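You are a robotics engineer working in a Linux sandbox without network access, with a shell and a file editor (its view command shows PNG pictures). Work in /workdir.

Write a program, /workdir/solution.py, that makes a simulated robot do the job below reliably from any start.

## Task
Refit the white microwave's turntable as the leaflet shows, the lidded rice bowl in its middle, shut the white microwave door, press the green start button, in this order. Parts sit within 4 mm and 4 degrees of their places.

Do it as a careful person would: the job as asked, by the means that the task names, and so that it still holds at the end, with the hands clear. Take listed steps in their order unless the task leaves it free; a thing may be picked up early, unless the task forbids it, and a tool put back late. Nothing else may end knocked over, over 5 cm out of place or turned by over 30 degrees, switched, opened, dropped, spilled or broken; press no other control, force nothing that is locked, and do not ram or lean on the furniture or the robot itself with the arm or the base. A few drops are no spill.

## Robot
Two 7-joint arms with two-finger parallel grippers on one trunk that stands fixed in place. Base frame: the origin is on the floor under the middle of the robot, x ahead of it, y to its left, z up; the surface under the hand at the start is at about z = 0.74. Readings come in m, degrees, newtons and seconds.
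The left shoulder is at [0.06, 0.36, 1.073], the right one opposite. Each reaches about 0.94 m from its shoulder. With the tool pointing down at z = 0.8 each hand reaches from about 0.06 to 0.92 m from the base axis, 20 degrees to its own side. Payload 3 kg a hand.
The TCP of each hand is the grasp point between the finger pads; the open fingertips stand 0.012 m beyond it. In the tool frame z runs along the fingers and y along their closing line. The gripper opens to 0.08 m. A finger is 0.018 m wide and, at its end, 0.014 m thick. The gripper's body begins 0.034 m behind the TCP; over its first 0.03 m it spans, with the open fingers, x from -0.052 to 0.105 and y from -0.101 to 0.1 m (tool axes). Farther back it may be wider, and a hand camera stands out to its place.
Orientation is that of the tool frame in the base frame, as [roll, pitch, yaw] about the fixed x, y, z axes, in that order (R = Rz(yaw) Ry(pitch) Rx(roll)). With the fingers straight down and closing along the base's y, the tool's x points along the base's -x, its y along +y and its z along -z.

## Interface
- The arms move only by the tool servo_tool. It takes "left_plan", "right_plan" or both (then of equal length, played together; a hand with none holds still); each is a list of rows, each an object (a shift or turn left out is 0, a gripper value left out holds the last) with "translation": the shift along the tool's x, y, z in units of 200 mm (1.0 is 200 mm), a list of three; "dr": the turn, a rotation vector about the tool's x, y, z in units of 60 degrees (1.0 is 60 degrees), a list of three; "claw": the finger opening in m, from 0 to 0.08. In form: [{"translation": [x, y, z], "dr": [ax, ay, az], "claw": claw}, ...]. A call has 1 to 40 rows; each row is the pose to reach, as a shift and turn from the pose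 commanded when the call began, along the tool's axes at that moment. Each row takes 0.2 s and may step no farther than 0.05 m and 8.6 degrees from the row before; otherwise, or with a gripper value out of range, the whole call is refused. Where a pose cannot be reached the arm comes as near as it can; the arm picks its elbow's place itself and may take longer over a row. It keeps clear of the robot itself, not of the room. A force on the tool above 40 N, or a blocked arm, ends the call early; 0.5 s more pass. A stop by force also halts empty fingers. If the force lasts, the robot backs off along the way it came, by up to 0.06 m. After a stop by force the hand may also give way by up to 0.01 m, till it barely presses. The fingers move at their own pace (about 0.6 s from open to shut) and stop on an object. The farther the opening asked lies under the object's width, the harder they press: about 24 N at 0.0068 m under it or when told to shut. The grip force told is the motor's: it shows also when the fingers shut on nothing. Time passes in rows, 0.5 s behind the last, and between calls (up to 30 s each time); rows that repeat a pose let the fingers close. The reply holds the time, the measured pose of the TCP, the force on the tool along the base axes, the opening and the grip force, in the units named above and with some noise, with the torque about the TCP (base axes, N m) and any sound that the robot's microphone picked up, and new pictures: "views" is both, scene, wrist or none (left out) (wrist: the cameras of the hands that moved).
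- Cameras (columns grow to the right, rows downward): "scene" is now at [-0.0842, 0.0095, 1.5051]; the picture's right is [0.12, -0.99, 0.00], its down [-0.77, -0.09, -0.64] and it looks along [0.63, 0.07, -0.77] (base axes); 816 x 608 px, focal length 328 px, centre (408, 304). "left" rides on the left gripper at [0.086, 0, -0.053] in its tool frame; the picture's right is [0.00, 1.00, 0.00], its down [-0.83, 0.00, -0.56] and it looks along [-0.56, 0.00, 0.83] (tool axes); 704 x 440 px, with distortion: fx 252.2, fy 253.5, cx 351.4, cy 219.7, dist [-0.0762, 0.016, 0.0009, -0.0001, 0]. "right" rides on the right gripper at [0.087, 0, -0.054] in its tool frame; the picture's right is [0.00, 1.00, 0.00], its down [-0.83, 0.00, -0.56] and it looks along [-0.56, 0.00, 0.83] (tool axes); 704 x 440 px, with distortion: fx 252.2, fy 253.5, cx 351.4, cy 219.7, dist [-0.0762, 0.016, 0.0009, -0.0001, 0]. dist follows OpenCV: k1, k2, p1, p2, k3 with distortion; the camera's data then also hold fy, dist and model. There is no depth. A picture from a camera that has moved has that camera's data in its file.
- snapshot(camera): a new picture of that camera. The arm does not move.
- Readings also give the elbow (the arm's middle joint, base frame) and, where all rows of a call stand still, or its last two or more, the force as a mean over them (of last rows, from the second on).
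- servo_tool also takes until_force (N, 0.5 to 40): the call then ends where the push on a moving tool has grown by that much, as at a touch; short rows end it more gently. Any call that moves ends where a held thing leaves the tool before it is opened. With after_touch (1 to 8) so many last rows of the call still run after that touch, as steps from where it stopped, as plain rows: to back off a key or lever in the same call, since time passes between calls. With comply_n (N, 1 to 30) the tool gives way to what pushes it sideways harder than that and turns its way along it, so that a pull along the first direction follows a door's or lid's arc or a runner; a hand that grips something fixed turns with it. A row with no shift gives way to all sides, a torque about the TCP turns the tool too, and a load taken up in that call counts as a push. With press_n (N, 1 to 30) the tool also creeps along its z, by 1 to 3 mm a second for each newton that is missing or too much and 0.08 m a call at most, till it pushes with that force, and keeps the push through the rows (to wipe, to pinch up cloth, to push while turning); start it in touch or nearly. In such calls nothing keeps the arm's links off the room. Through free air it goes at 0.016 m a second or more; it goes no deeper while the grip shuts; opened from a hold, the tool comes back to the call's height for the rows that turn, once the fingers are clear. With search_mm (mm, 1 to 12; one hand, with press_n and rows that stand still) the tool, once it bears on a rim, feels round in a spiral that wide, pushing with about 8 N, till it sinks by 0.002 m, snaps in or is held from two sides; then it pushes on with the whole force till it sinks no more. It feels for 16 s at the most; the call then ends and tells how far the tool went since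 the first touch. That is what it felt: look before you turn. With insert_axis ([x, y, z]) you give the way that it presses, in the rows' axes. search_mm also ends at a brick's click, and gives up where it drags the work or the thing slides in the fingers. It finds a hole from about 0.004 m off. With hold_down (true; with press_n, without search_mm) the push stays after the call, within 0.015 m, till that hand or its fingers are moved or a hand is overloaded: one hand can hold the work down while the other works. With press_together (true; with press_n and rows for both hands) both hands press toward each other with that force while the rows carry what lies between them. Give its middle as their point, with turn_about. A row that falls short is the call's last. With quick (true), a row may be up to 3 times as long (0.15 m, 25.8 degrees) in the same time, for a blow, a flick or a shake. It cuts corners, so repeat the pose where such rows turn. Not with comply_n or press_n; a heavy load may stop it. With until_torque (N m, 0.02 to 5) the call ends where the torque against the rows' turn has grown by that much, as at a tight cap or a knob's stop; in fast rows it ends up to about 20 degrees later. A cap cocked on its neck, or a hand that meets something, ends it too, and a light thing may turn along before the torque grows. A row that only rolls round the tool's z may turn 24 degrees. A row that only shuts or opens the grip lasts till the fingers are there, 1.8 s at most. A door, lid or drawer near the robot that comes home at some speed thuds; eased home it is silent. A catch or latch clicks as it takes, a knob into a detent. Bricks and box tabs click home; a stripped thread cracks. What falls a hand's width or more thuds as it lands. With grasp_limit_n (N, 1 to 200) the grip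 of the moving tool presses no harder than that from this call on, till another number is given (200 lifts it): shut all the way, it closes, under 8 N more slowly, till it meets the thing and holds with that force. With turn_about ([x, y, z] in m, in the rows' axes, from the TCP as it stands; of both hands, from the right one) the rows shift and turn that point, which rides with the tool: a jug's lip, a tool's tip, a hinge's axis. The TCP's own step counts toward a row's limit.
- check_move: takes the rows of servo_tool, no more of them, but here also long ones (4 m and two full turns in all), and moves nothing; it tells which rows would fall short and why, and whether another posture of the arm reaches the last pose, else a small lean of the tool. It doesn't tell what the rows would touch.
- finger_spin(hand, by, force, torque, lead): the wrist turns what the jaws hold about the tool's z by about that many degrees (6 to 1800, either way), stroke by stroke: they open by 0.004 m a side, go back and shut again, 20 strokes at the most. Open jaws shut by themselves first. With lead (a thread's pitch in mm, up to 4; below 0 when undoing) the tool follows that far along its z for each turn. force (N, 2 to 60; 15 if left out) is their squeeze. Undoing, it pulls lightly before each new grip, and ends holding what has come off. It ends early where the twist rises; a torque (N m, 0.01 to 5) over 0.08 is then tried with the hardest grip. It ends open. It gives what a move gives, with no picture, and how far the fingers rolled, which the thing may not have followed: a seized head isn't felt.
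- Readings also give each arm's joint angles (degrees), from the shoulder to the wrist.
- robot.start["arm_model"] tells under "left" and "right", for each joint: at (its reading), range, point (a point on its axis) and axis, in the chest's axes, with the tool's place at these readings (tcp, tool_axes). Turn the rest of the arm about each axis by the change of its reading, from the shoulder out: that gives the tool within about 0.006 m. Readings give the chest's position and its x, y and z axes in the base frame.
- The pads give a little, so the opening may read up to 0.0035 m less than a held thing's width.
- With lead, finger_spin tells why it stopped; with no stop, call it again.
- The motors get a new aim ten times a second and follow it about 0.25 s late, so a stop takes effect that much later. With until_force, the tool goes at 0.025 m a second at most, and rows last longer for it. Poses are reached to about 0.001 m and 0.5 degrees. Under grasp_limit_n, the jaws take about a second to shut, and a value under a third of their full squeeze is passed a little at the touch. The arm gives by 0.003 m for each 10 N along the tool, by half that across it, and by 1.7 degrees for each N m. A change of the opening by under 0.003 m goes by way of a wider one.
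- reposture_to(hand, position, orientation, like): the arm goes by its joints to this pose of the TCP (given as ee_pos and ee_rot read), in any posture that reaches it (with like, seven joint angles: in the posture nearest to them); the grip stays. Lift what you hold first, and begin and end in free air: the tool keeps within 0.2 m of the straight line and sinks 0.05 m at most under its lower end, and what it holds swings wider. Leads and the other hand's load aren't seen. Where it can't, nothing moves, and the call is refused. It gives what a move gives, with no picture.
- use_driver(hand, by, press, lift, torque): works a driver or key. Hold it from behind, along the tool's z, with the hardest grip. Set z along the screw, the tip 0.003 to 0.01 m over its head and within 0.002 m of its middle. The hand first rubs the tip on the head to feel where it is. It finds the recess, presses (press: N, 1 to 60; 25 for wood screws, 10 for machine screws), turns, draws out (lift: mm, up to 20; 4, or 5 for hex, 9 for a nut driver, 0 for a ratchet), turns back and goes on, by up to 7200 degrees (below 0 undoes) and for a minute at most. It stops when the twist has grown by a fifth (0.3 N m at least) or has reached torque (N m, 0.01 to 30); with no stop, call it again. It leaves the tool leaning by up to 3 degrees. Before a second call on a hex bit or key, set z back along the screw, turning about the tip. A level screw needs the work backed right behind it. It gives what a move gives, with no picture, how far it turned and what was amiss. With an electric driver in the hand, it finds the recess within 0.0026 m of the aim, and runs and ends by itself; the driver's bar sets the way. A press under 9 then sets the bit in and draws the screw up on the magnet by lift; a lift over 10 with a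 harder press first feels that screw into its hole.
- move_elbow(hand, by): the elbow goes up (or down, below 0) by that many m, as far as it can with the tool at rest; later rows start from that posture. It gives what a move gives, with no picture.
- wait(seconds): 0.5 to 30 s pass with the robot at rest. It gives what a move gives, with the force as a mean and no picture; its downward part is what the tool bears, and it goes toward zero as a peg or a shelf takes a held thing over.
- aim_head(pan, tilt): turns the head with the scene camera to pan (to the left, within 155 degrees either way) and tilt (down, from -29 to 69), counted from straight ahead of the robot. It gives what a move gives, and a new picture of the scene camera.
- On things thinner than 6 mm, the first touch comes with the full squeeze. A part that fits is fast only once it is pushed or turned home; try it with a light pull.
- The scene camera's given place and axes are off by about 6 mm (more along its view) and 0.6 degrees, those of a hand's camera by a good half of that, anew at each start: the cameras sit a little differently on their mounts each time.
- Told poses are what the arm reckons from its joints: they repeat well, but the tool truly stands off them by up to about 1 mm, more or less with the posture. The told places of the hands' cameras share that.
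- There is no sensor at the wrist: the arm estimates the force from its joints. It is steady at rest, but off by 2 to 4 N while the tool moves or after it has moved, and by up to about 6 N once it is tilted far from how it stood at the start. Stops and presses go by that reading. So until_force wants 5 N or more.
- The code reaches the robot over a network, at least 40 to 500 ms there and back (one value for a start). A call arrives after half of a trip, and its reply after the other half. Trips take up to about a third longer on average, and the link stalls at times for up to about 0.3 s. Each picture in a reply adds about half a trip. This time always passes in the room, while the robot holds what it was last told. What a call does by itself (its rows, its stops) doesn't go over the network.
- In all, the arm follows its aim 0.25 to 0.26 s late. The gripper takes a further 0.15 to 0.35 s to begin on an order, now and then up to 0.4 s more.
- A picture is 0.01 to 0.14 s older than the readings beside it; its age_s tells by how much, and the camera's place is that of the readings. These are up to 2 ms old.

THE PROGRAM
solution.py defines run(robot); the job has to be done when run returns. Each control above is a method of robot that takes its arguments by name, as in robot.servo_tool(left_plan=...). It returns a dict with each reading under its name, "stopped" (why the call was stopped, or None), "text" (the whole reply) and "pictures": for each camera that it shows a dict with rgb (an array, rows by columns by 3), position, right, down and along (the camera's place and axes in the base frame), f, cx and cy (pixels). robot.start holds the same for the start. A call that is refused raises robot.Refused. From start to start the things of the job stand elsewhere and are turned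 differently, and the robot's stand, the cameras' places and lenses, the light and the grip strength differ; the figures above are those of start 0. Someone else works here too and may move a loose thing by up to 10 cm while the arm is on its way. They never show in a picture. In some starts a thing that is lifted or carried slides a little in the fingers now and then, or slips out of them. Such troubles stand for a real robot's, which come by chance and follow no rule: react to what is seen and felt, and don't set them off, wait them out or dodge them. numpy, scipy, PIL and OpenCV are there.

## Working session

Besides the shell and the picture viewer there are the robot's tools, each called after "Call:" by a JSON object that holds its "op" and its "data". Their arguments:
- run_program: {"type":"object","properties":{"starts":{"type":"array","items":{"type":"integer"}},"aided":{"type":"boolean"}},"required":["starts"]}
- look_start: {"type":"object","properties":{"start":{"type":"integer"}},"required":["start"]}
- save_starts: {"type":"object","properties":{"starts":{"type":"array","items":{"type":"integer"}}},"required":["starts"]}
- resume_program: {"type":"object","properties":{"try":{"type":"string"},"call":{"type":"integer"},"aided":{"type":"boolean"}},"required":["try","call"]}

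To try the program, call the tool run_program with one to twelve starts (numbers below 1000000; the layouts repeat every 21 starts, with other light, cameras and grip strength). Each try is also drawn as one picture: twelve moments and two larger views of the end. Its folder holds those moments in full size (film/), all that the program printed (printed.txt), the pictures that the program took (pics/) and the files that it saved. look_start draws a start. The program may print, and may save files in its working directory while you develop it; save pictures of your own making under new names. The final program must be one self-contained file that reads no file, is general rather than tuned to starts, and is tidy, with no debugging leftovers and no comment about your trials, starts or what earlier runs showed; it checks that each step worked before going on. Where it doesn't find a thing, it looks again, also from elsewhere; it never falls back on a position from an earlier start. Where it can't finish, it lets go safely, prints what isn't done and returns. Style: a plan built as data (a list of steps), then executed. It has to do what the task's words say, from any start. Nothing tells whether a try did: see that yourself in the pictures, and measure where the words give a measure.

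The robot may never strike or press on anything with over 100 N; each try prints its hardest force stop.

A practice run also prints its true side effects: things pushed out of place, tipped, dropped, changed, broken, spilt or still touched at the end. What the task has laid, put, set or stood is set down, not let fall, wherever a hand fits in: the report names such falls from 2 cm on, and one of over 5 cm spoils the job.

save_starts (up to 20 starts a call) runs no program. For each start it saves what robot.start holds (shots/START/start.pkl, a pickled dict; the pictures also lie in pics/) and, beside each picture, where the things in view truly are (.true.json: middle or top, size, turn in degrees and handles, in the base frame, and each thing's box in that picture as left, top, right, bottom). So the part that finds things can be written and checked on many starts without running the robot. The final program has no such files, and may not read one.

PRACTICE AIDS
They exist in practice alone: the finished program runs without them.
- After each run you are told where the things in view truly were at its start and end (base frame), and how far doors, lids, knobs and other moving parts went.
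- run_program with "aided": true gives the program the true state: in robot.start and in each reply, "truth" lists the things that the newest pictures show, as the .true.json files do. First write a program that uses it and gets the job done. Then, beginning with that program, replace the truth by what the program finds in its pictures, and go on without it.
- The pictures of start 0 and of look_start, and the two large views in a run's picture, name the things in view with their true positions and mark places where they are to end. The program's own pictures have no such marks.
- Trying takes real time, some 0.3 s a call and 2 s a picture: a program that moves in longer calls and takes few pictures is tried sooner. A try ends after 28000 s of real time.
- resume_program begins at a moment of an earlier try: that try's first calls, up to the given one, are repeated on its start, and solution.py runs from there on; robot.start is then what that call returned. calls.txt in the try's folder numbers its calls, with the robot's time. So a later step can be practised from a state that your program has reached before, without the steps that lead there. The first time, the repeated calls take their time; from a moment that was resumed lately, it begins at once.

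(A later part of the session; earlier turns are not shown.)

View /tmp/a.png

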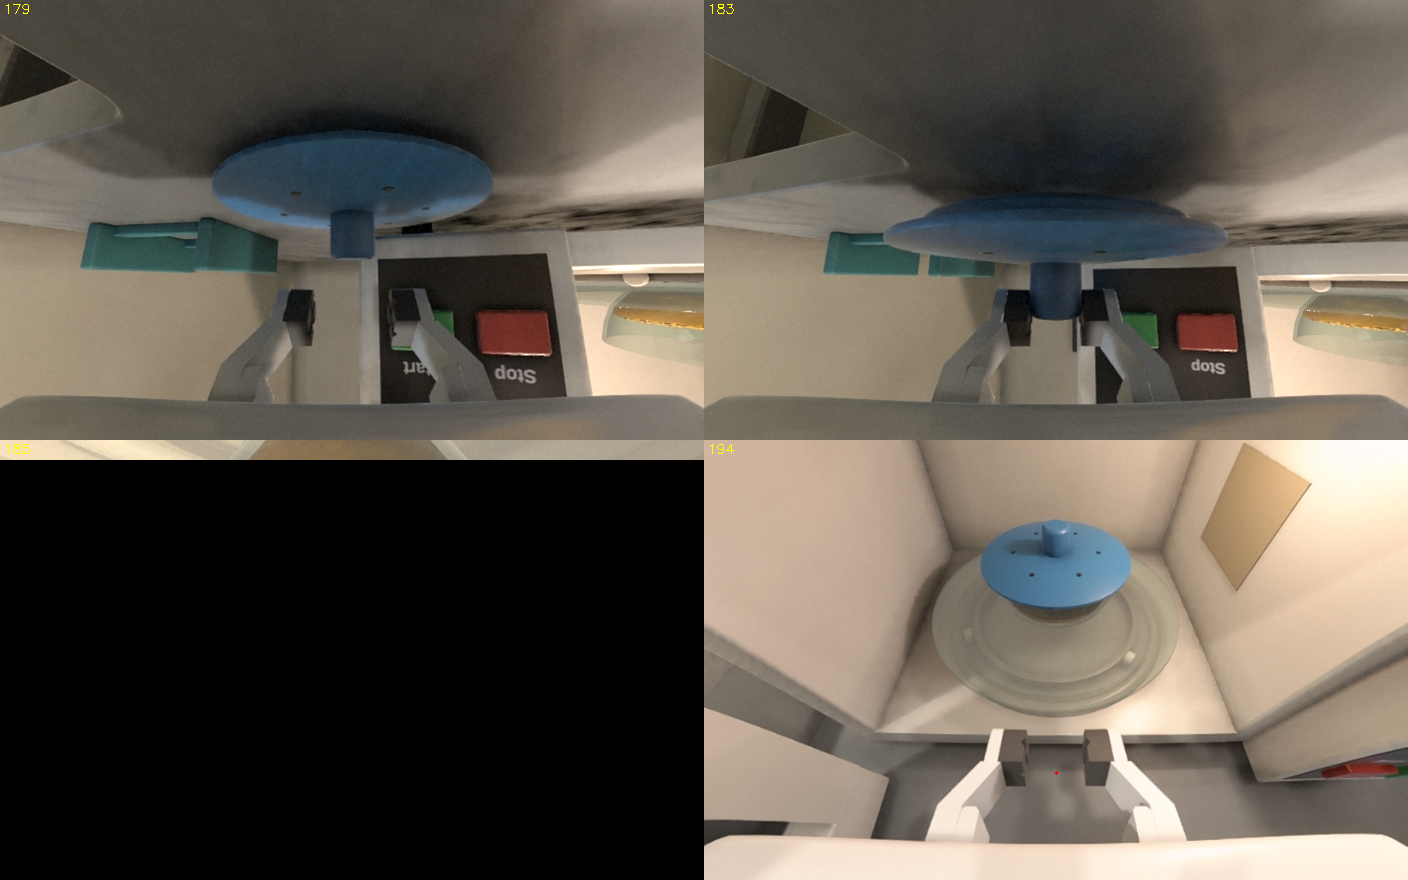

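```bash
cd /workdir/dev && ls -la && wc -l *.py && cat a_geom.py b_view.py c_things.py
```

```text
total 176
drwxr-xr-x 3 agent agent  4096 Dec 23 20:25 .
drwxr-xr-x 7 agent agent  4096 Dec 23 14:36 ..
-rw-r--r-- 1 agent agent  7949 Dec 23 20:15 a_geom.py
-rw-r--r-- 1 agent agent  8771 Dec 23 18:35 b_view.py
-rwxr-xr-x 1 agent agent   310 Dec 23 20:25 c.sh
-rw-r--r-- 1 agent agent  4579 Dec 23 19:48 c_things.py
-rw-r--r-- 1 agent agent 12856 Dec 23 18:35 d_cell.py
-rw-r--r-- 1 agent agent  5046 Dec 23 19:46 e_survey.py
-rw-r--r-- 1 agent agent  7663 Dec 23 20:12 f_transfer.py
-rw-r--r-- 1 agent agent 13754 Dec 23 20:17 g_parts.py
-rwxr-xr-x 1 agent agent   150 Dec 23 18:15 l.sh
-rw-r--r-- 1 agent agent  6102 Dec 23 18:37 lib.py
-rwxr-xr-x 1 agent agent   298 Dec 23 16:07 mk.sh
-rw-r--r-- 1 agent agent   539 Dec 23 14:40 mont.py
drwxr-xr-x 2 agent agent  4096 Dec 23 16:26 old
-rwxr-xr-x 1 agent agent   177 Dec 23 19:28 p.sh
-rwxr-xr-x 1 agent agent   495 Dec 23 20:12 rep.py
-rw-r--r-- 1 agent agent  1048 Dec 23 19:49 t1.py
-rw-r--r-- 1 agent agent   825 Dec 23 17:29 t2.py
-rw-r--r-- 1 agent agent   654 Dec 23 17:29 t3.py
-rw-r--r-- 1 agent agent   844 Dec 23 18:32 t4.py
-rw-r--r-- 1 agent agent   773 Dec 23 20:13 t5.py
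-rw-r--r-- 1 agent agent   898 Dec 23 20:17 t6.py
-rw-r--r-- 1 agent agent   400 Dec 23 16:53 v.py
-rw-r--r-- 1 agent agent   650 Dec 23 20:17 x1.py
-rw-r--r-- 1 agent agent   252 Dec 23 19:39 x2.py
-rw-r--r-- 1 agent agent   752 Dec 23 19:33 x3.py
-rw-r--r-- 1 agent agent   478 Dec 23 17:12 x_main.py
-rw-r--r-- 1 agent agent  4640 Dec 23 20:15 z_dev.py
  197 a_geom.py
  174 b_view.py
   98 c_things.py
  279 d_cell.py
  114 e_survey.py
  172 f_transfer.py
  299 g_parts.py
  100 lib.py
   10 mont.py
    8 rep.py
   15 t1.py
   12 t2.py
   11 t3.py
   12 t4.py
   13 t5.py
   15 t6.py
    8 v.py
   16 x1.py
    5 x2.py
   15 x3.py
   12 x_main.py
   74 z_dev.py
 1659 total
from collections.abc import Callable
from dataclasses import dataclass
from itertools import product

import cv2
import numpy as np
from scipy.spatial.distance import cdist
from scipy.spatial.transform import Rotation

UP = np.array([0.0, 0.0, 1.0])


# ---------------------------------------------------------------- poses

def turn(axis, degrees):
    """Rotation matrix about an axis."""
    axis = np.asarray(axis, float)
    return Rotation.from_rotvec(axis / np.linalg.norm(axis) * np.radians(degrees)).as_matrix()


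def heading(degrees):
    """Level unit vector."""
    a = np.radians(degrees)
    return np.stack([np.cos(a), np.sin(a), 0 * a], -1)


def bearing(vector):
    return np.degrees(np.arctan2(vector[1], vector[0]))


def wrap(degrees, period=360.0):
    return (degrees + period / 2) % period - period / 2


class Pose:
    """A rigid placement: position p and axes R (columns)."""

    def __init__(self, p, R=np.eye(3)):
        self.p, self.R = np.array(p, float), np.array(R, float)

    @staticmethod
    def from_axes(p, axes):
        return Pose(p, Rotation.from_matrix(np.transpose(axes)).as_matrix())

    def __mul__(self, other):
        return Pose(self.p + self.R @ other.p, self.R @ other.R)

    def __add__(self, shift):
        return Pose(self.p + shift, self.R)

    def inverse(self):
        return Pose(-self.R.T @ self.p, self.R.T)

    def apply(self, points):
        return np.asarray(points, float) @ self.R.T + self.p

    def turned(self, axis, degrees, about):
        R = turn(axis, degrees)
        return Pose(about + R @ (self.p - about), R @ self.R)

    def rotvec_to(self, other):
        return Rotation.from_matrix(self.R.T @ other.R).as_rotvec()

    def steps_to(self, other, stride, degrees):
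        """Evenly spaced poses on the straight way to another pose, that one included."""
        w = self.rotvec_to(other)
        n = int(np.ceil(max(np.linalg.norm(other.p - self.p) / stride,
                            np.degrees(np.linalg.norm(w)) / degrees, 1)))
        return [Pose(self.p + (other.p - self.p) * k / n,
                     self.R @ Rotation.from_rotvec(w * k / n).as_matrix()) for k in range(1, n + 1)]

    @property
    def yaw(self):
        return np.degrees(np.arctan2(self.R[1, 0] - self.R[0, 1], self.R[0, 0] + self.R[1, 1]))

    @property
    def heading(self):
        return bearing(self.R[:, 2])

    @property
    def dip(self):
        return self.tilt - 90

    @property
    def tilt(self):
        return np.degrees(np.arccos(np.clip(self.R[2, 2], -1, 1)))


def level(p, yaw=0.0):
    return Pose(p, turn(UP, yaw))


def tool(p, yaw, dip, roll=0.0):
    """Tool pose that points along a heading, dip degrees under level; at roll 0 the camera is on top."""
    ahead, d = heading(yaw), np.radians(dip)
    z = ahead * np.cos(d) - UP * np.sin(d)
    x = ahead * np.sin(d) + UP * np.cos(d)
    return Pose(p, np.c_[x, np.cross(z, x), z] @ turn(UP, roll))


# ---------------------------------------------------------------- the arm's shape and reach

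def ball_grid(xs, ys, zs, radius):
    return [(x, y, z, radius) for x, y, z in product(xs, ys, zs)]


HAND_BALLS = np.array(
    ball_grid((-.01, .01), np.linspace(-.09, .09, 7), (-.048,), .012)           # palm
    + ball_grid((0,), np.linspace(-.079, .079, 7), (-.066, -.092), .025)        # body
    + ball_grid((0,), (-.07, .07), (-.12,), .024)                               # plug and guiding grip
    + ball_grid((0,), (0,), (-.125, -.15, -.175, -.2, -.225, -.245), .046)      # wrist
    + ball_grid((-.047,), (-.008, .008), (-.05,), .007)                         # block on the back
    + ball_grid((-.04,), (0,), (-.066, -.088), .017)
    + ball_grid((.103,), (-.008, .008), (-.067,), .008)                         # camera and bracket
    + ball_grid((.093,), (-.008, .008), (-.053,), .008)
    + [(.092, 0, -.066, .018), (.06, 0, -.08, .013), (0, 0, -.08, .034)])


def finger_balls(opening):
    sides = np.array([-1, 1])
    return np.array(ball_grid((0,), sides * (opening / 2 + .006), (.003,), .009)
                    + ball_grid((0,), sides * (opening / 2 + .015), (-.022,), .012))


def placed(balls, pose):
    return np.c_[pose.apply(balls[:, :3]), balls[:, 3]]


def carried(balls, p, R):
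    """Balls (x, y, z, radius) of a body, at many of its placements."""
    centres = p[:, None] + balls[:, :3] @ R.transpose(0, 2, 1)
    return np.concatenate([centres, np.broadcast_to(balls[:, 3:], (len(p), len(balls), 1))], 2)


class Chain:
    """Kinematics of one arm, for many postures at once (joint angles in degrees)."""

    def __init__(self, model, chest, inward):
        self.zero = np.array(model["at"])
        self.low, self.high = np.array(model["range"]).T
        self.points = chest.apply(model["point"])
        axes = np.array(model["axis"]) @ chest.R.T
        self.axes = axes / np.linalg.norm(axes, axis=1)[:, None]
        self.skews = [np.cross(np.eye(3), a) for a in self.axes]
        self.tcp = chest * Pose.from_axes(model["tcp"], model["tool_axes"])
        self.inward = inward

    def frames(self, Q):
        """Tool positions, tool axes, joint points and joint axes."""
        angles = np.radians(Q - self.zero)[:, :, None, None]
        R, t = np.tile(np.eye(3), (len(Q), 1, 1)), np.zeros((len(Q), 3))
        points, axes = [], []
        for i, K in enumerate(self.skews):
            points.append(R @ self.points[i] + t)
            axes.append(R @ self.axes[i])
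            R = R @ (np.eye(3) + np.sin(angles[:, i]) * K + (1 - np.cos(angles[:, i])) * (K @ K))
            t = points[-1] - R @ self.points[i]
        return R @ self.tcp.p + t, R @ self.tcp.R, np.stack(points, 1), np.stack(axes, 1)

    def pose(self, q):
        p, R, _, _ = self.frames(np.array([q], float))
        return Pose(p[0], R[0])

    def approach(self, Q, goal, rounds):
        """Least-motion steps toward a pose, as the arm itself takes them; gives postures and misses."""
        for _ in range(rounds):
            p, R, points, axes = self.frames(Q)
            error = np.c_[goal.p - p, Rotation.from_matrix(goal.R @ R.transpose(0, 2, 1)).as_rotvec()]
            Jt = np.concatenate([np.cross(axes, p[:, None] - points), axes], 2)
            step = (Jt @ np.linalg.solve(Jt.transpose(0, 2, 1) @ Jt + 1e-5 * np.eye(6), error[..., None]))[..., 0]
            Q = Q + np.degrees(step / np.maximum(1, np.abs(step).max(1) / 0.4)[:, None])
        return Q, np.linalg.norm(error, axis=1)

    def slack(self, Q):
        """Degrees left to the nearest joint limit."""
        return np.minimum(Q - self.low, self.high - Q).min(-1)

    def postures(self, goal, count=120):
        """A spread of elbow-up postures that reach a pose."""
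        seeds = np.random.default_rng(0).uniform([-60, -20, -100, 50, -160, -25, -200],
                                                 [120, 90, 100, 150, 160, 70, 110], (count, 7))
        Q, miss = self.approach(seeds, goal, 25)
        Q[:, 6] = wrap(Q[:, 6] + 45) - 45
        Q = Q[(miss < 1e-3) & (self.slack(Q) > 1.5) & (np.abs(Q[:, 2]) < 125)]
        return Q[np.unique(np.round(Q / 10), axis=0, return_index=True)[1]]

    def links(self, Q):
        """Balls that cover the arm from the upper arm to the wrist."""
        _, _, points, axes = self.frames(Q)
        elbow, wrist, fore = points[:, 3], points[:, 5], axes[:, 4] * self.inward
        across, side = axes[:, 3], axes[:, 5] * self.inward
        balls = [(elbow + across * s, .065) for s in (-.05, .05)]
        balls += [((points[:, 1] + 3 * points[:, 2]) / 4, .07)]
        balls += [(wrist - fore * back + side * out, radius) for back, out, radius in (
            (.33, 0, .06), (.27, 0, .06), (.22, 0, .06), (.18, .04, .055), (.13, .075, .038),
            (.09, .085, .036), (.05, .085, .04), (0, .08, .05), (0, .04, .052), (0, -.01, .052))]
        return np.stack([np.c_[centres, np.full(len(Q), radius)] for centres, radius in balls], 1)


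# ---------------------------------------------------------------- matching outlines to pictures

def line(*corners, step=0.004):
    """An outline is an array of short segments; this one runs through the corners."""
    points = [np.array(corners[0], float)]
    for corner in corners[1:]:
        count = int(np.ceil(np.linalg.norm(corner - points[-1]) / step))
        points += list(np.linspace(points[-1], corner, count + 1)[1:])
    return np.stack([points[:-1], points[1:]], 1)


def circle(radius, z, count=48, centre=(0, 0)):
    points = radius * heading(np.linspace(0, 360, count + 1)) + (*centre, z)
    return np.stack([points[:-1], points[1:]], 1)


def threefold(outline):
    return np.concatenate([outline @ turn(UP, a).T for a in (0, 120, 240)])


def tube(spine, radius, eye):
    """The outline of a round rod, seen from a point."""
    across = np.cross(spine[:, 1] - spine[:, 0], eye - spine[:, 0])[:, None]
    across *= radius / np.linalg.norm(across, axis=2, keepdims=True)
    return np.concatenate([spine + across, (spine - across)[:, ::-1]])


def silhouette(profile, eye, count=120):
    """The outline of a turned body with these (radius, height) corners, seen from a point."""
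    points = np.concatenate([circle(radius, z, 120)[:, 0] for radius, z in profile])
    rays = (points - eye) @ Rotation.align_vectors([-eye], [UP])[0].as_matrix()
    flat = rays[:, :2] / rays[:, 2:]
    hull = cv2.convexHull(np.float32(flat), clockwise=True, returnPoints=False).ravel()
    hull = np.append(hull, hull[0])
    run = np.append(0, np.cumsum(np.linalg.norm(np.diff(flat[hull], axis=0), axis=1)))
    even = np.stack([np.interp(np.linspace(0, run[-1], count + 1), run, axis) for axis in points[hull].T], 1)
    return np.stack([even[:-1], even[1:]], 1)


def nudged(pose, offsets):
    """Positions and axes of a pose after each offset: a shift, and a turn vector in degrees."""
    return pose.p + offsets[:, :3], Rotation.from_rotvec(offsets[:, 3:], degrees=True).as_matrix() @ pose.R


HUES = {"blue": (-1, 0, 1), "yellow": (.5, .5, -1), "green": (-1, 1, 0)}


class View:
    """A picture with its camera's pose (x right, y down, z ahead)."""

    def __init__(self, picture, camera, screens):
        self.rgb = np.asarray(picture["rgb"], np.float32)
        self.camera, self.screens = camera, screens
        self.focal = np.float32([picture["f"], picture.get("fy", picture["f"])])
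        self.centre = np.float32([picture["cx"], picture["cy"]])
        self.distortion = [float(k) for k in picture.get("dist", [0] * 5)]
        self.fields = {}

    def project(self, points):
        local = np.float32((points - self.camera.p) @ self.camera.R)
        depth = np.maximum(local[..., 2], 1e-3)
        x, y = local[..., 0] / depth, local[..., 1] / depth
        k1, k2, p1, p2, k3 = self.distortion
        r2 = np.minimum(x * x + y * y, 9)
        gain = 1 + r2 * (k1 + r2 * (k2 + r2 * k3)) + 2 * p1 * y + 2 * p2 * x
        return np.stack([x * gain + p2 * r2, y * gain + p1 * r2], -1) * self.focal + self.centre

    def visible(self, outline, pose):
        """Those segments of an outline that are in the picture and hidden by neither fingers nor furniture."""
        points = pose.apply(outline.mean(1))
        pixels = self.project(points)
        rays = points[:, None] + (self.camera.p - points)[:, None] * np.linspace(.04, .8, 30)[:, None]
        shown = (self.screens.gap(np.pad(rays, ((0, 0), (0, 0), (0, 1)))) > 0) & (
            (pixels > 4) & (pixels < np.array(self.rgb.shape[1::-1]) - 8)).all(1)
        return outline[shown] if shown.mean() > .2 else outline

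    def channel(self, tint):
        """The picture as brightness, or as how strongly each pixel leans to a colour."""
        if tint in HUES:
            return np.clip(self.rgb @ np.float32(HUES[tint]) / (self.rgb.max(2) + 15), 0, .6)
        return np.sqrt(self.rgb + 8)

    def edges(self, tint, blur):
        """Per pixel: the edge's strength (0 to 1) as a vector at twice its angle, and the gradient."""
        if (tint, blur) not in self.fields:
            gx, gy = gradients(self.channel(tint), blur)
            doubled = np.dstack([(gy * gy - gx * gx).sum(2), (-2 * gx * gy).sum(2)])
            size = np.sqrt(np.linalg.norm(doubled, axis=2, keepdims=True)) + 1e-6
            doubled /= size * (size + (.03 / blur if tint in HUES else 2 * np.median(size)))
            if tint == "glass":
                gx, gy = gradients(self.rgb @ np.float32((-.7, 1, -.3)) / (self.rgb.max(2) + 15), 2.5)
            self.fields[tint, blur] = np.dstack([doubled, gx.sum(2), gy.sum(2)])
        return self.fields[tint, blur]

    def trace(self, segments):
        """Middles and unit directions of segments in the picture."""
        ends = self.project(segments)
        along = ends[..., 1, :] - ends[..., 0, :]
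        return ends.mean(-2), along / (np.linalg.norm(along, axis=-1, keepdims=True) + 1e-9)

    def support(self, pixels, along, tint, blur):
        """How well the picture's edges run in these directions, from -1 to 1; a tint must be on their left."""
        field = sample(self.edges(tint, blur), pixels)
        u, v = along[..., 0], along[..., 1]
        match = field[..., 0] * (u * u - v * v) + field[..., 1] * 2 * u * v
        return match * np.where(field[..., 2] * v > field[..., 3] * u, 1, .35) if tint else match

    def scores(self, outline, pose, offsets, tint=None, blur=1.0):
        """Mean support of an outline at each offset from a pose."""
        means = []
        for first in range(0, len(offsets), 2000):
            p, R = nudged(pose, offsets[first:first + 2000])
            points = p[:, None] + outline.reshape(-1, 3) @ R.transpose(0, 2, 1)
            means.append(self.support(*self.trace(points.reshape(len(p), -1, 2, 3)), tint, blur).mean(1))
        return np.concatenate(means)

    def pulls(self, outline, pose, spread, reach, tint):
        """Per segment: pixels to the edge nearby, that edge's strength, and pixels moved by each spread."""
        pixels, along = self.trace(pose.apply(outline))
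        normal = along[:, ::-1] * (1, -1)
        steps = np.linspace(-reach, reach, 41)
        probes = pixels[:, None] + steps[:, None] * normal[:, None]
        strength = np.maximum(self.support(probes, along[:, None], tint, 1.0), 1e-3)
        strength = strength / (1 - .9 * strength)
        peak = steps[np.argmax(strength / (1 + (steps / reach) ** 2), 1)]
        weights = strength ** 3 * (np.abs(steps - peak[:, None]) < 1.2)
        p, R = nudged(pose, np.diag(spread) / 10)
        moved = np.array([self.trace(Pose(*nudge).apply(outline))[0] for nudge in zip(p, R)])
        return (weights @ steps / weights.sum(1), np.minimum(strength.max(1), 1),
                ((moved - pixels) * normal).sum(2).T * 10)


def gradients(image, blur):
    smooth = cv2.GaussianBlur(image, (0, 0), blur)
    return [np.atleast_3d(cv2.Scharr(smooth, -1, i, 1 - i)) / 32 for i in (1, 0)]


def sample(image, pixels):
    return cv2.remap(image, np.float32(pixels), None, cv2.INTER_LINEAR)


def settle(view, outline, pose, spread, tint=None, reaches=(5, 4, 3, 2.5, 2, 2)):
    """Draws an outline onto the edges near it, as far as the spread (m, degrees) makes likely."""
    spread, x, fitted = np.array(spread, float), np.zeros(6), pose
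    for reach in reaches:
        gaps, strength, J = view.pulls(outline, fitted, spread, reach, tint)
        step = np.zeros(6)
        for _ in range(4):
            weights = strength ** 2 / (1 + ((gaps - J @ step) / (reach / 4)) ** 2)
            step = np.linalg.solve(J.T * weights @ J + np.eye(6), J.T * weights @ gaps - x)
        x = x + step
        p, R = nudged(pose, np.array([x * spread]))
        fitted = Pose(p[0], R[0])
    return fitted, view.scores(outline, fitted, np.zeros((1, 6)), tint)[0]


def search(view, outline, pose, offsets, spread, tint=None, blur=1.5, tries=4):
    """Settles an outline from the most promising offsets; gives the best pose and its score."""
    scores, fits = view.scores(outline, pose, offsets, tint, blur), []
    for _ in range(tries):
        best = offsets[[np.argmax(scores)]]
        p, R = nudged(pose, best)
        fits.append(settle(view, outline, Pose(p[0], R[0]), spread, tint, (3, 2.5, 2, 2, 2)))
        scores[(np.abs(offsets - best) <= spread).all(1)] = -1
    return max(fits, key=lambda fit: fit[1])


def grid(**spans):
    """Offsets on a grid; each of x, y, z, roll, pitch, yaw may be given as (half range, step)."""
    axes = [spans.get(name, (0, 1)) for name in ("x", "y", "z", "roll", "pitch", "yaw")]
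    values = [np.arange(-round(half / step), round(half / step) + 1) * step for half, step in axes]
    return np.stack(np.meshgrid(*values), -1).reshape(-1, 6).astype(float)


# ---------------------------------------------------------------- the things of the job
# The room's frame has its origin on the ground under the drive shaft, with x into the cavity.
# A part's frame has its origin in the middle of its underside, with x along a lobe or a wheel.

COUNTER, FLOOR, CEILING = .74, .782, 1.0
FRONT, PANEL = -.131, -.163
START_BUTTON = np.array([-.169, -.245, .812])
HINGE = np.array([-.161, .168, .89])

FURNITURE = np.array([
    [(FRONT, -.28, .76), (.16, .168, FLOOR)],       # cavity floor
    [(FRONT, -.28, CEILING), (.16, .168, 1.02)],    # roof
    [(FRONT, .151, .76), (.16, .168, 1.02)],        # left wall
    [(FRONT, -.28, .76), (.16, -.151, 1.02)],       # right wall
    [(.135, -.28, .76), (.16, .168, 1.02)],         # back wall
    [(PANEL, -.28, .76), (0, -.169, 1.02)],         # panel
    [(-.17, -.263, .8), (0, -.185, .824)],          # buttons
    [(-.183, -.247, .866), (0, -.199, .914)],       # dial
    [(-.11, -.3, 1.02), (.15, .17, 1.29)],          # leaflet
    [(-.42, -.8, 0), (.5, -.602, 3)],               # side wall of the room
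    [(-.4, .23, 0), (.5, 2, .93)],                  # sink unit
    [(-.385, -.33, 0), (.5, .23, COUNTER)],
    [(-.275, -.6, 0), (.5, 0, COUNTER)]])
OPEN_DOOR = np.array([[(-.498, .136, .76), (-.161, .168, 1.02)], [(-.48, .136, .79), (-.452, .213, .99)]])
SHUT_DOOR = np.array([[(-.163, -.169, .76), (FRONT, .168, 1.02)], [(-.208, -.151, .79), (FRONT, -.123, .99)]])


def upright(x, ys, zs, step=.01):
    """Outline of a rectangle that faces the robot."""
    return line(*[(x, ys[i], zs[k]) for i, k in ((0, 0), (0, 1), (1, 1), (1, 0), (0, 0))], step=step)


PANEL_OUTLINE = upright(PANEL, (-.1795, -.268), (.7735, 1.005))
MOUTH_OUTLINE = upright(FRONT, (-.151, .147), (.785, CEILING), .015)
MICROWAVE_OUTLINE = np.concatenate([PANEL_OUTLINE, MOUTH_OUTLINE])
SHAFT_TOP = np.array([0, 0, .789])


def pad_outline(opening):
    """The edges of both finger pads that the hand's camera sees, in the tool frame."""
    edges = [((8.7, 9.2, -5), (8.7, 9.2, 8)), ((8, 7.95, -6.3), (-7, 7.95, -6.3)),
             ((8.7, 2, 9), (8.7, 8.5, 9)), ((-8.7, 2, -6), (-8.7, 7.5, -6))]
    pad = np.concatenate([line(*ends, step=1) for ends in edges]) / 1000 + (0, opening / 2, 0)
    return np.concatenate([pad, pad * (1, -1, 1)])


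def hoop(radius, z, thickness, count):
    return [(*(radius * heading(a) + UP * z), thickness) for a in np.linspace(0, 360, count, endpoint=False)]


@dataclass(eq=False)
class Part:
    name: str
    radius: float
    rest: float                 # height of its underside where it waits
    seat: float                 # and where it belongs
    balls: np.ndarray
    body: Callable              # the outline that it is found by, from an eye point in its frame
    marks: Callable = None      # the outline that tells its yaw; it repeats every third of a turn
    tint: str = None
    least_score: float = .3

    def outline(self, view, pose):
        eye = pose.inverse().apply(view.camera.p)
        marks = [self.marks(eye)] if self.marks not in (None, self.body) and eye[2] > .05 else []
        return view.visible(np.concatenate([self.body(eye), *marks]), pose)


def lobes(eye):
    return threefold(line((7, -4.3, 11), (17, -4.3, 11), (19.4, 0, 11), (17, 4.3, 11), (7, 4.3, 11), step=2.5) / 1000)


def band(eye):
    return np.concatenate([circle(.0865, .0095), circle(.0808, .0095)[:, ::-1]])


def wheels(eye):
    return tube(threefold(line((.089, 0, .007), (.096, 0, .007), step=.002)), .007, eye)


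def hub(eye):
    return np.concatenate([circle(.022, -.001, 24), threefold(circle(.005, -.002, 10, (-.0155, 0)))])


COUPLER = Part("drive coupler", .02, COUNTER, FLOOR, np.array(hoop(.014, .008, .005, 3)),
               lobes, lobes, "bright", least_score=.5)
RING = Part("roller ring", .097, COUNTER, FLOOR, np.array(hoop(.0835, .0075, .004, 60) + hoop(.092, .009, .0055, 3)),
            band, wheels, "bright")
PLATE = Part("glass turntable", .1225, .78, .796, np.array(hoop(.117, .011, .006, 48) + hoop(.09, .007, .004, 16)),
             lambda eye: silhouette(((.105, 0), (.1225, .0103), (.1205, .0147)), eye), hub, "glass")
BOWL = Part("rice bowl", .0605, COUNTER, .8006, np.array(hoop(.052, .046, .01, 24) + hoop(.03, .023, .02, 8)),
            lambda eye: circle(.048, .0265), tint="yellow")
LID = Part("lid", .064, COUNTER, .85,
           np.array(hoop(.06, .007, .004, 36) + hoop(.035, .009, .005, 12) + [(0, 0, .026, .011)]),
           lambda eye: circle(.0635, .0075), tint="blue")
PARTS = (COUPLER, RING, PLATE, BOWL, LID)
```

```bash
cd /workdir/dev && cat d_cell.py e_survey.py
```

```text
# ---------------------------------------------------------------- moving the robot

PARKED = np.array([0.0, -50, 0, 125, 0, 105, 90])
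ROOMY = .012


class Trouble(Exception):
    """A step did not work out."""


class Obstacles:
    """Boxes, upright posts (x, y, top, radius) and balls to keep clear of."""

    def __init__(self, boxes, posts, balls):
        self.boxes, self.posts, self.balls = np.float32(boxes), posts, balls

    def gap(self, balls):
        """Least clearance of each set of balls."""
        centres = np.float32(balls[..., :3]).reshape(-1, 3)
        x, y, z = (np.maximum(self.boxes[:, 0, i, None] - c, c - self.boxes[:, 1, i, None])
                   for i, c in enumerate(centres.T))
        gaps = [outside(x, y, z),
                outside(cdist(self.posts[:, :2], centres[:, :2]) - self.posts[:, 3:],
                        centres[:, 2] - self.posts[:, 2:3]),
                cdist(self.balls[:, :3], centres) - self.balls[:, 3:]]
        return (np.concatenate(gaps).min(0).reshape(balls.shape[:-1]) - balls[..., 3]).min(-1)

    def gap_along(self, balls, poses):
        """Least clearance of a body over some placements."""
        return self.gap(carried(balls, np.array([k.p for k in poses]), np.array([k.R for k in poses]))).min()


def outside(*excesses):
    """Signed distance to a solid, from how far a point lies beyond it along each of its axes."""
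    return np.sqrt(sum(np.maximum(e, 0) ** 2 for e in excesses)) + np.minimum(np.max(excesses, 0), 0)


def dense(way, stride=.02, degrees=6):
    return [way[0]] + [pose for a, b in zip(way, way[1:]) for pose in a.steps_to(b, stride, degrees)]


class Cell:
    """The robot, and what it knows of the room."""

    def __init__(self, robot):
        self.robot = robot
        self.readings = dict(robot.start)
        self.places = {}
        self.door = OPEN_DOOR
        self.left, self.right = self.arms = Arm(self, "left"), Arm(self, "right")
        self.stand_at(Pose((0, 0, 0)))

    def stand_at(self, base):
        """Sets where the robot's base is in the room's frame."""
        self.base = base
        chest = base * Pose.from_axes(self.readings["chest position"], self.readings["chest axes"])
        for arm, inward in zip(self.arms, (-1, 1)):
            arm.chain = Chain(self.readings["arm_model"][arm.name], chest, inward)
        self.posts = np.array([(*(arm.chain.points[1] + UP * .06), .1) for arm in self.arms]
                              + [(*base.apply((-.14, 0, 1.6)), .03), (*base.apply((-2, 0, .74)), 2.19)])

    def call(self, control, **arguments):
        try:
            reply = getattr(self.robot, control)(**arguments)
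        except self.robot.Refused as refusal:
            raise Trouble(f"{control} was refused: {refusal}") from None
        self.readings.update(reply)
        return reply

    def obstacles(self, without=(), balls=np.empty((0, 4))):
        parts = [placed(part.balls, place) for part, place in self.places.items() if part not in without]
        return Obstacles(np.concatenate([FURNITURE, self.door]), self.posts, np.concatenate([balls, *parts]))


class Arm:
    JOINT_WEIGHTS = np.array([1, 1, .8, .8, .5, .4, .25])

    def __init__(self, cell, name):
        self.cell, self.name = cell, name
        self.chain = None
        self.mount_error = Pose((0, 0, 0))
        self.load = None        # the part in the fingers
        self.hold = None        # and its pose in the tool frame

    def read(self, key):
        return np.array(self.cell.readings[f"{self.name}_{key}"], float)

    @property
    def pose(self):
        R = Rotation.from_euler("xyz", self.read("ee_rot"), degrees=True).as_matrix()
        return self.cell.base * Pose(self.read("ee_pos"), R)

    @property
    def posture(self):
        return self.read("joint angles")

    @property
    def opening(self):
        return float(self.read("opening"))

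    @property
    def other(self):
        return self.cell.left if self is self.cell.right else self.cell.right

    def look(self):
        picture = self.cell.call("snapshot", camera=self.name)["pictures"][self.name]
        told = Pose.from_axes(picture["position"], [picture[axis] for axis in ("right", "down", "along")])
        fingers = placed(finger_balls(self.opening + .01) + (0, 0, 0, .002), self.pose)
        return View(picture, self.pose * self.mount_error * self.pose.inverse() * self.cell.base * told,
                    self.cell.obstacles(PARTS, fingers))

    # -- moves of the tool

    def servo(self, poses, claws=None, **options):
        """Plays one row per pose; gives the reason for a stop, if any."""
        origin = self.pose
        for first in range(0, len(poses), 40):
            rows = [{"translation": (origin.inverse().apply(pose.p) / .2).tolist(),
                     "dr": (np.degrees(origin.rotvec_to(pose)) / 60).tolist()} for pose in poses[first:first + 40]]
            if claws is not None:
                for row, claw in zip(rows, np.broadcast_to(claws, len(poses))[first:]):
                    row["claw"] = float(claw)
            stopped = self.cell.call("servo_tool", **{f"{self.name}_plan": rows}, **options)["stopped"]
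            if stopped:
                return stopped
            origin = poses[first + len(rows) - 1]
        return None

    def move(self, *goals, stride=.03, degrees=7, claw=None, **options):
        """Goes through free air on straight lines."""
        stopped = self.servo(dense([self.pose, *goals], stride, degrees)[1:] + [goals[-1]], claw, **options)
        if stopped or np.linalg.norm(self.pose.p - goals[-1].p) > .012:
            raise Trouble(f"the {self.name} arm did not get through: {stopped or 'out of reach'}")

    def touch(self, goal, force=6, stride=.003):
        """Creeps toward a pose; tells whether it met something."""
        return bool(self.servo(self.pose.steps_to(goal, stride, 2), until_force=force))

    def grip(self, opening, force=200):
        self.servo([self.pose] * 3, opening, grasp_limit_n=force)

    # -- planning

    def obstacles(self, without=()):
        other = self.other
        return self.cell.obstacles((*without, self.load), other.balls(other.posture[None])[0])

    def hand_balls(self):
        """Balls that cover the hand and its load, in the tool frame."""
        load = [placed(self.load.balls, self.hold)] if self.load else []
        return np.concatenate([HAND_BALLS, finger_balls(self.opening), *load])

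    def balls(self, Q):
        return np.concatenate([self.chain.links(Q), carried(self.hand_balls(), *self.chain.frames(Q)[:2])], 1)

    def follow(self, Q, way, obstacles):
        """Runs postures along a way; gives those that get through and the least room each had."""
        room = np.full(len(Q), np.inf)
        for pose in dense(way):
            if len(Q):
                Q, miss = self.chain.approach(Q, pose, 2)
                room = np.min([room, obstacles.gap(self.chain.links(Q)), .002 * (self.chain.slack(Q) + 1)], 0)
                alive = (room > 0) & (miss < .01)
                Q, room = Q[alive], room[alive]
        return Q, room

    def plan(self, way, obstacles):
        """The least room that the arm has on a way, and the posture to begin it in."""
        Q, room = self.follow(self.chain.postures(way[-1]), way[::-1], obstacles)
        if not len(Q):
            return 0.0, None
        best = np.argmax(np.minimum(room, .025) - 2e-5 * np.abs(Q - self.posture) @ self.JOINT_WEIGHTS)
        return room[best], Q[best]

    def route(self, goal, stride):
        """Postures that lead to another one, clear of the room (two random trees, then shortcuts)."""
        obstacles, ends = self.obstacles(), np.array([self.posture, goal])
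        end_gaps = obstacles.gap(self.balls(ends)) - .003

        def length(change):
            return np.linalg.norm(change * self.JOINT_WEIGHTS, axis=-1)

        def advance(a, b):
            Q = np.linspace(a, b, int(length(a - b) / 2.5) + 2)
            needed = np.minimum(.03, (end_gaps + .0006 * length(Q[:, None] - ends)).min(1))
            free = obstacles.gap(self.balls(Q)) > needed
            return (b, True) if free.all() else (Q[max(np.argmin(free) - 1, 0)], False)

        random = np.random.default_rng(stride)
        trees = [[[ends[0]]], [[ends[1]]]]
        joined = advance(*ends)[1]
        for k in range(500):
            if joined:
                break
            aim = ends[0] + (ends[1] - ends[0]) * random.random() + (0, -20, 0, 0, 0, 15, 0)
            aim = np.clip(aim + random.normal(size=7) * min(15 + k / 5, 50), self.chain.low + 4, self.chain.high - 4)
            for tree in (trees[k % 2], trees[1 - k % 2]):
                branch = min(tree, key=lambda branch: length(branch[-1] - aim))
                aim, joined = advance(branch[-1], aim)
                tree.append(branch + [aim])
        if not joined:
            raise Trouble(f"the {self.name} arm found no free way")
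        way = trees[0][-1] + trees[1][-1][::-1]
        way = way[:1] + [q for a, b in zip(way, way[1:]) for q in np.linspace(a, b, 5)[1:]]
        stops, i = [], 0
        while i < len(way) - 1:
            k = next(k for k in range(len(way) - 1, i, -1) if k == i + 1 or advance(way[i], way[k])[1])
            stops += list(np.linspace(way[i], way[k], int(length(way[i] - way[k]) / stride) + 2)[1:])
            i = k
        return stops

    def travel(self, goal):
        """Goes by the joints to a posture."""
        for stride in (55, 35, 70, 22, 45, 28):
            for q in self.route(goal, stride):
                pose = self.cell.base.inverse() * self.chain.pose(q)
                angles = Rotation.from_matrix(pose.R).as_euler("xyz", degrees=True)
                try:
                    reply = self.cell.call("reposture_to", hand=self.name, position=pose.p.tolist(),
                                           orientation=angles.tolist(), like=q.tolist())
                except Trouble:
                    break
                if reply["stopped"]:
                    raise Trouble(f"the {self.name} arm did not get through: {reply['stopped']}")
                if np.abs(self.posture - q).max() > 20:
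                    break
            else:
                return
        raise Trouble(f"the {self.name} arm could not take up its posture")

    def openings_near(self, pose):
        """Poses in open air that the hand reaches from a pose on a straight line, the best first."""
        shifts = np.array(list(product(np.arange(0, -.3, -.04), (0, -.04, .04), (0, .02, .05, .09, .14))))
        p = (pose.p + np.linspace(0, 1, 9)[:, None, None] * shifts).reshape(-1, 3)
        gaps = self.obstacles().gap(carried(self.hand_balls(), p, pose.R[None])).reshape(9, -1)
        merit = np.minimum(gaps[-1], .04) - .05 * np.linalg.norm(shifts, axis=1)
        free = gaps.min(0) > min(gaps[0, 0] - .001, .008)
        return [pose + shift for shift in shifts[free][np.argsort(-merit[free])][:25:5]]

    def way_out(self):
        exits = (pose for pose in self.openings_near(self.pose) if self.glides([pose], [], self.obstacles(), 0))
        return next(exits, self.pose)

    def go(self, *way, without=()):
        """Goes to the first pose of a way, in a posture in which the arm can follow the rest."""
        obstacles = self.obstacles(without)
        if self.glides(way[:1], way[1:], obstacles, ROOMY):
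            return self.move(way[0])
        room, posture, entry = 0, None, None
        for pose in self.openings_near(way[0]):
            if room < ROOMY and (planned := self.plan([pose, *way], obstacles))[0] > room:
                (room, posture), entry = planned, pose
        if posture is None:
            raise Trouble(f"the {self.name} arm has no room for its move")
        enough = min(.7 * room, ROOMY)
        if self.glides(way[:1], way[1:], obstacles, enough):
            return self.move(way[0])
        leave = self.way_out()
        if self.glides([leave, entry, way[0]], way[1:], obstacles, enough):
            return self.move(leave, entry, way[0])
        self.move(leave)
        self.travel(posture)
        self.move(way[0])

    def glides(self, lead, rest, obstacles, enough):
        """Whether straight moves through some poses are free, and leave the arm enough room for the rest."""
        here, hand, around = self.pose, self.hand_balls(), self.obstacles()
        needed = min(around.gap_along(hand, [here, lead[-1]]) - .002, .015)
        if around.gap_along(hand, dense([here, *lead])) < needed:
            return False
        Q, _ = self.follow(self.posture[None], dense([here, *lead])[1:], around)
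        return (self.follow(Q, [lead[-1], *rest], obstacles)[1] > enough).any()

    def park(self):
        if np.abs(self.posture - PARKED).max() > 8:
            self.move(self.way_out())
            self.travel(PARKED)


# ---------------------------------------------------------------- finding things

INSPECTION = tool((-.13, 0, .862), 0, 20)


def withdraw_hands(cell):
    """Up, straight back and aside: safe before anything is known of the room."""
    for arm in cell.arms:
        here = arm.pose
        way = [Pose((*here.p[:2], 1.18), here.R), Pose((.33, here.p[1], 1.18), here.R)]
        arm.move(*way, *[arm.chain.pose(PARKED)] * (arm is cell.left), claw=.08)


def calibrate_camera(arm):
    """Finds how the camera sits on its mount from where it sees the finger pads."""
    arm.mount_error = Pose((0, 0, 0))
    view = arm.look()
    view.camera = arm.pose.inverse() * view.camera
    span = (.012, .001)
    seen, score = search(view, pad_outline(arm.opening), arm.mount_error, grid(x=span, y=span, z=span),
                         (.003, .003, .004, .4, .4, .4), blur=2.0, tries=2)
    if score < .6:
        raise Trouble(f"the {arm.name} camera does not see its fingers")
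    arm.mount_error = seen.inverse()


def find_microwave(cell):
    arm = cell.right
    ahead = Pose((.75, .05, 0))
    for vantage in ((.33, -.2, 1.15), (.3, -.1, 1.2), (.3, -.3, 1.2), (.36, 0, 1.2)):
        arm.move(tool(vantage, 0, 90, 180))
        view = arm.look()
        room, score = search(view, MICROWAVE_OUTLINE, ahead, grid(x=(.18, .005), y=(.25, .006), yaw=(8, 4)),
                             (.01, .01, .0003, 0, 0, 2), blur=2.0)
        if score > .45:
            break
    else:
        raise Trouble("the microwave was not found")
    cell.stand_at(room.inverse())
    cell.left.park()
    arm.go(OVERVIEWS[0])
    room, _ = search(arm.look(), MICROWAVE_OUTLINE, Pose((0, 0, 0)), grid(x=(.008, .002), y=(.008, .002), yaw=(1, .5)),
                     (.004, .004, 0, 0, 0, .5))
    cell.stand_at(room.inverse() * cell.base)
    arm.go(INSPECTION)
    cell.stand_at(cell.base + -spot_shaft(arm.look()))


def spot_shaft(view):
    """How far off its expected place a close picture shows the drive shaft: a bright top, dark all round."""
    grey = cv2.GaussianBlur(np.log(view.rgb.mean(2) + 8), (0, 0), .8)
    shifts = grid(x=(.008, .0002), y=(.008, .0002))[:, :3]
    top, rim = (sample(grey, view.project(SHAFT_TOP + shifts[:, None] + radius * heading(np.arange(0, 360, 15))))
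                for radius in (.0017, .0033))
    return shifts[np.argmax(np.tanh((top - rim) / .15).mean(1))]


def spot(view, part, middle, reach):
    """The best match for a part that lies level within reach (x, y) of a point, and its score."""
    step = np.linalg.norm(view.camera.p - middle) / 130
    offsets = grid(x=(reach[0], step), y=(reach[1], step), yaw=(52, 15) if part is COUPLER else (0, 1))
    spread = (.005, .005, 0, 0, 0, 15 if part.marks else 0)
    pose, _ = search(view, part.body(UP), Pose(middle), offsets, spread, part.tint)
    if part.marks:
        turns = grid(yaw=(60, 1.5))
        pose = level(pose.p, pose.yaw + turns[np.argmax(view.scores(part.marks(UP), pose, turns)), 5])
    pose, score = settle(view, part.outline(view, pose), pose, spread, part.tint, (3, 2, 2))
    return level(pose.p, wrap(pose.yaw, 120)), score


def refine(view, part, guesses, reach, spread):
    """The best match for a part near any of some poses, and its score."""
    step = np.linalg.norm(view.camera.p - guesses[0].p) / 130
    offsets = grid(x=(reach, step), y=(reach, step))
    starts, fits = [], []
    for guess in guesses:
        scores = view.scores(part.outline(view, guess), guess, offsets, part.tint, 1.5)
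        starts.append((guess + offsets[np.argmax(scores), :3], scores.max()))
    for pose, score in sorted(starts, key=lambda start: -start[1])[:4]:
        for reaches in ((7, 6, 5), (4, 3, 3), (2.5, 2, 2)):
            pose, score = settle(view, part.outline(view, pose), pose, spread, part.tint, reaches)
        fits.append((pose, score))
    return max(fits, key=lambda fit: fit[1])


OVERVIEWS = [tool((-.33, -.17, 1.0), 0, 50), tool((-.33, -.05, .93), 0, 45), tool((-.3, -.3, .95), -10, 50),
             tool((-.36, -.12, .9), 0, 30), tool((-.24, -.4, .97), -20, 50)]


def survey(cell, view, parts):
    """Notes where a picture shows parts that wait outside the microwave; returns those that it shows."""
    seen = []
    for part in parts:
        middle, reach = ((-.12, -.43), (.2, .14)) if part is PLATE else ((-.24, -.14), (.15, .33))
        place, score = spot(view, part, np.array([*middle, part.rest]), reach)
        log('survey', part.name, place.p, round(place.yaw), round(float(score), 2), err(cell, part, place))
        if score > part.least_score:
            cell.places[part] = place
            seen.append(part)
    return seen


def find(cell, part):
    """Looks over the counter, from one place after another, till the part is seen."""
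    arm = cell.right
    arm.other.park()
    arm.grip(.08)
    for vantage in OVERVIEWS:
        arm.go(vantage)
        if part in survey(cell, arm.look(), PARTS[PARTS.index(part):]):
            return
    raise Trouble(f"the {part.name} was not found")
```

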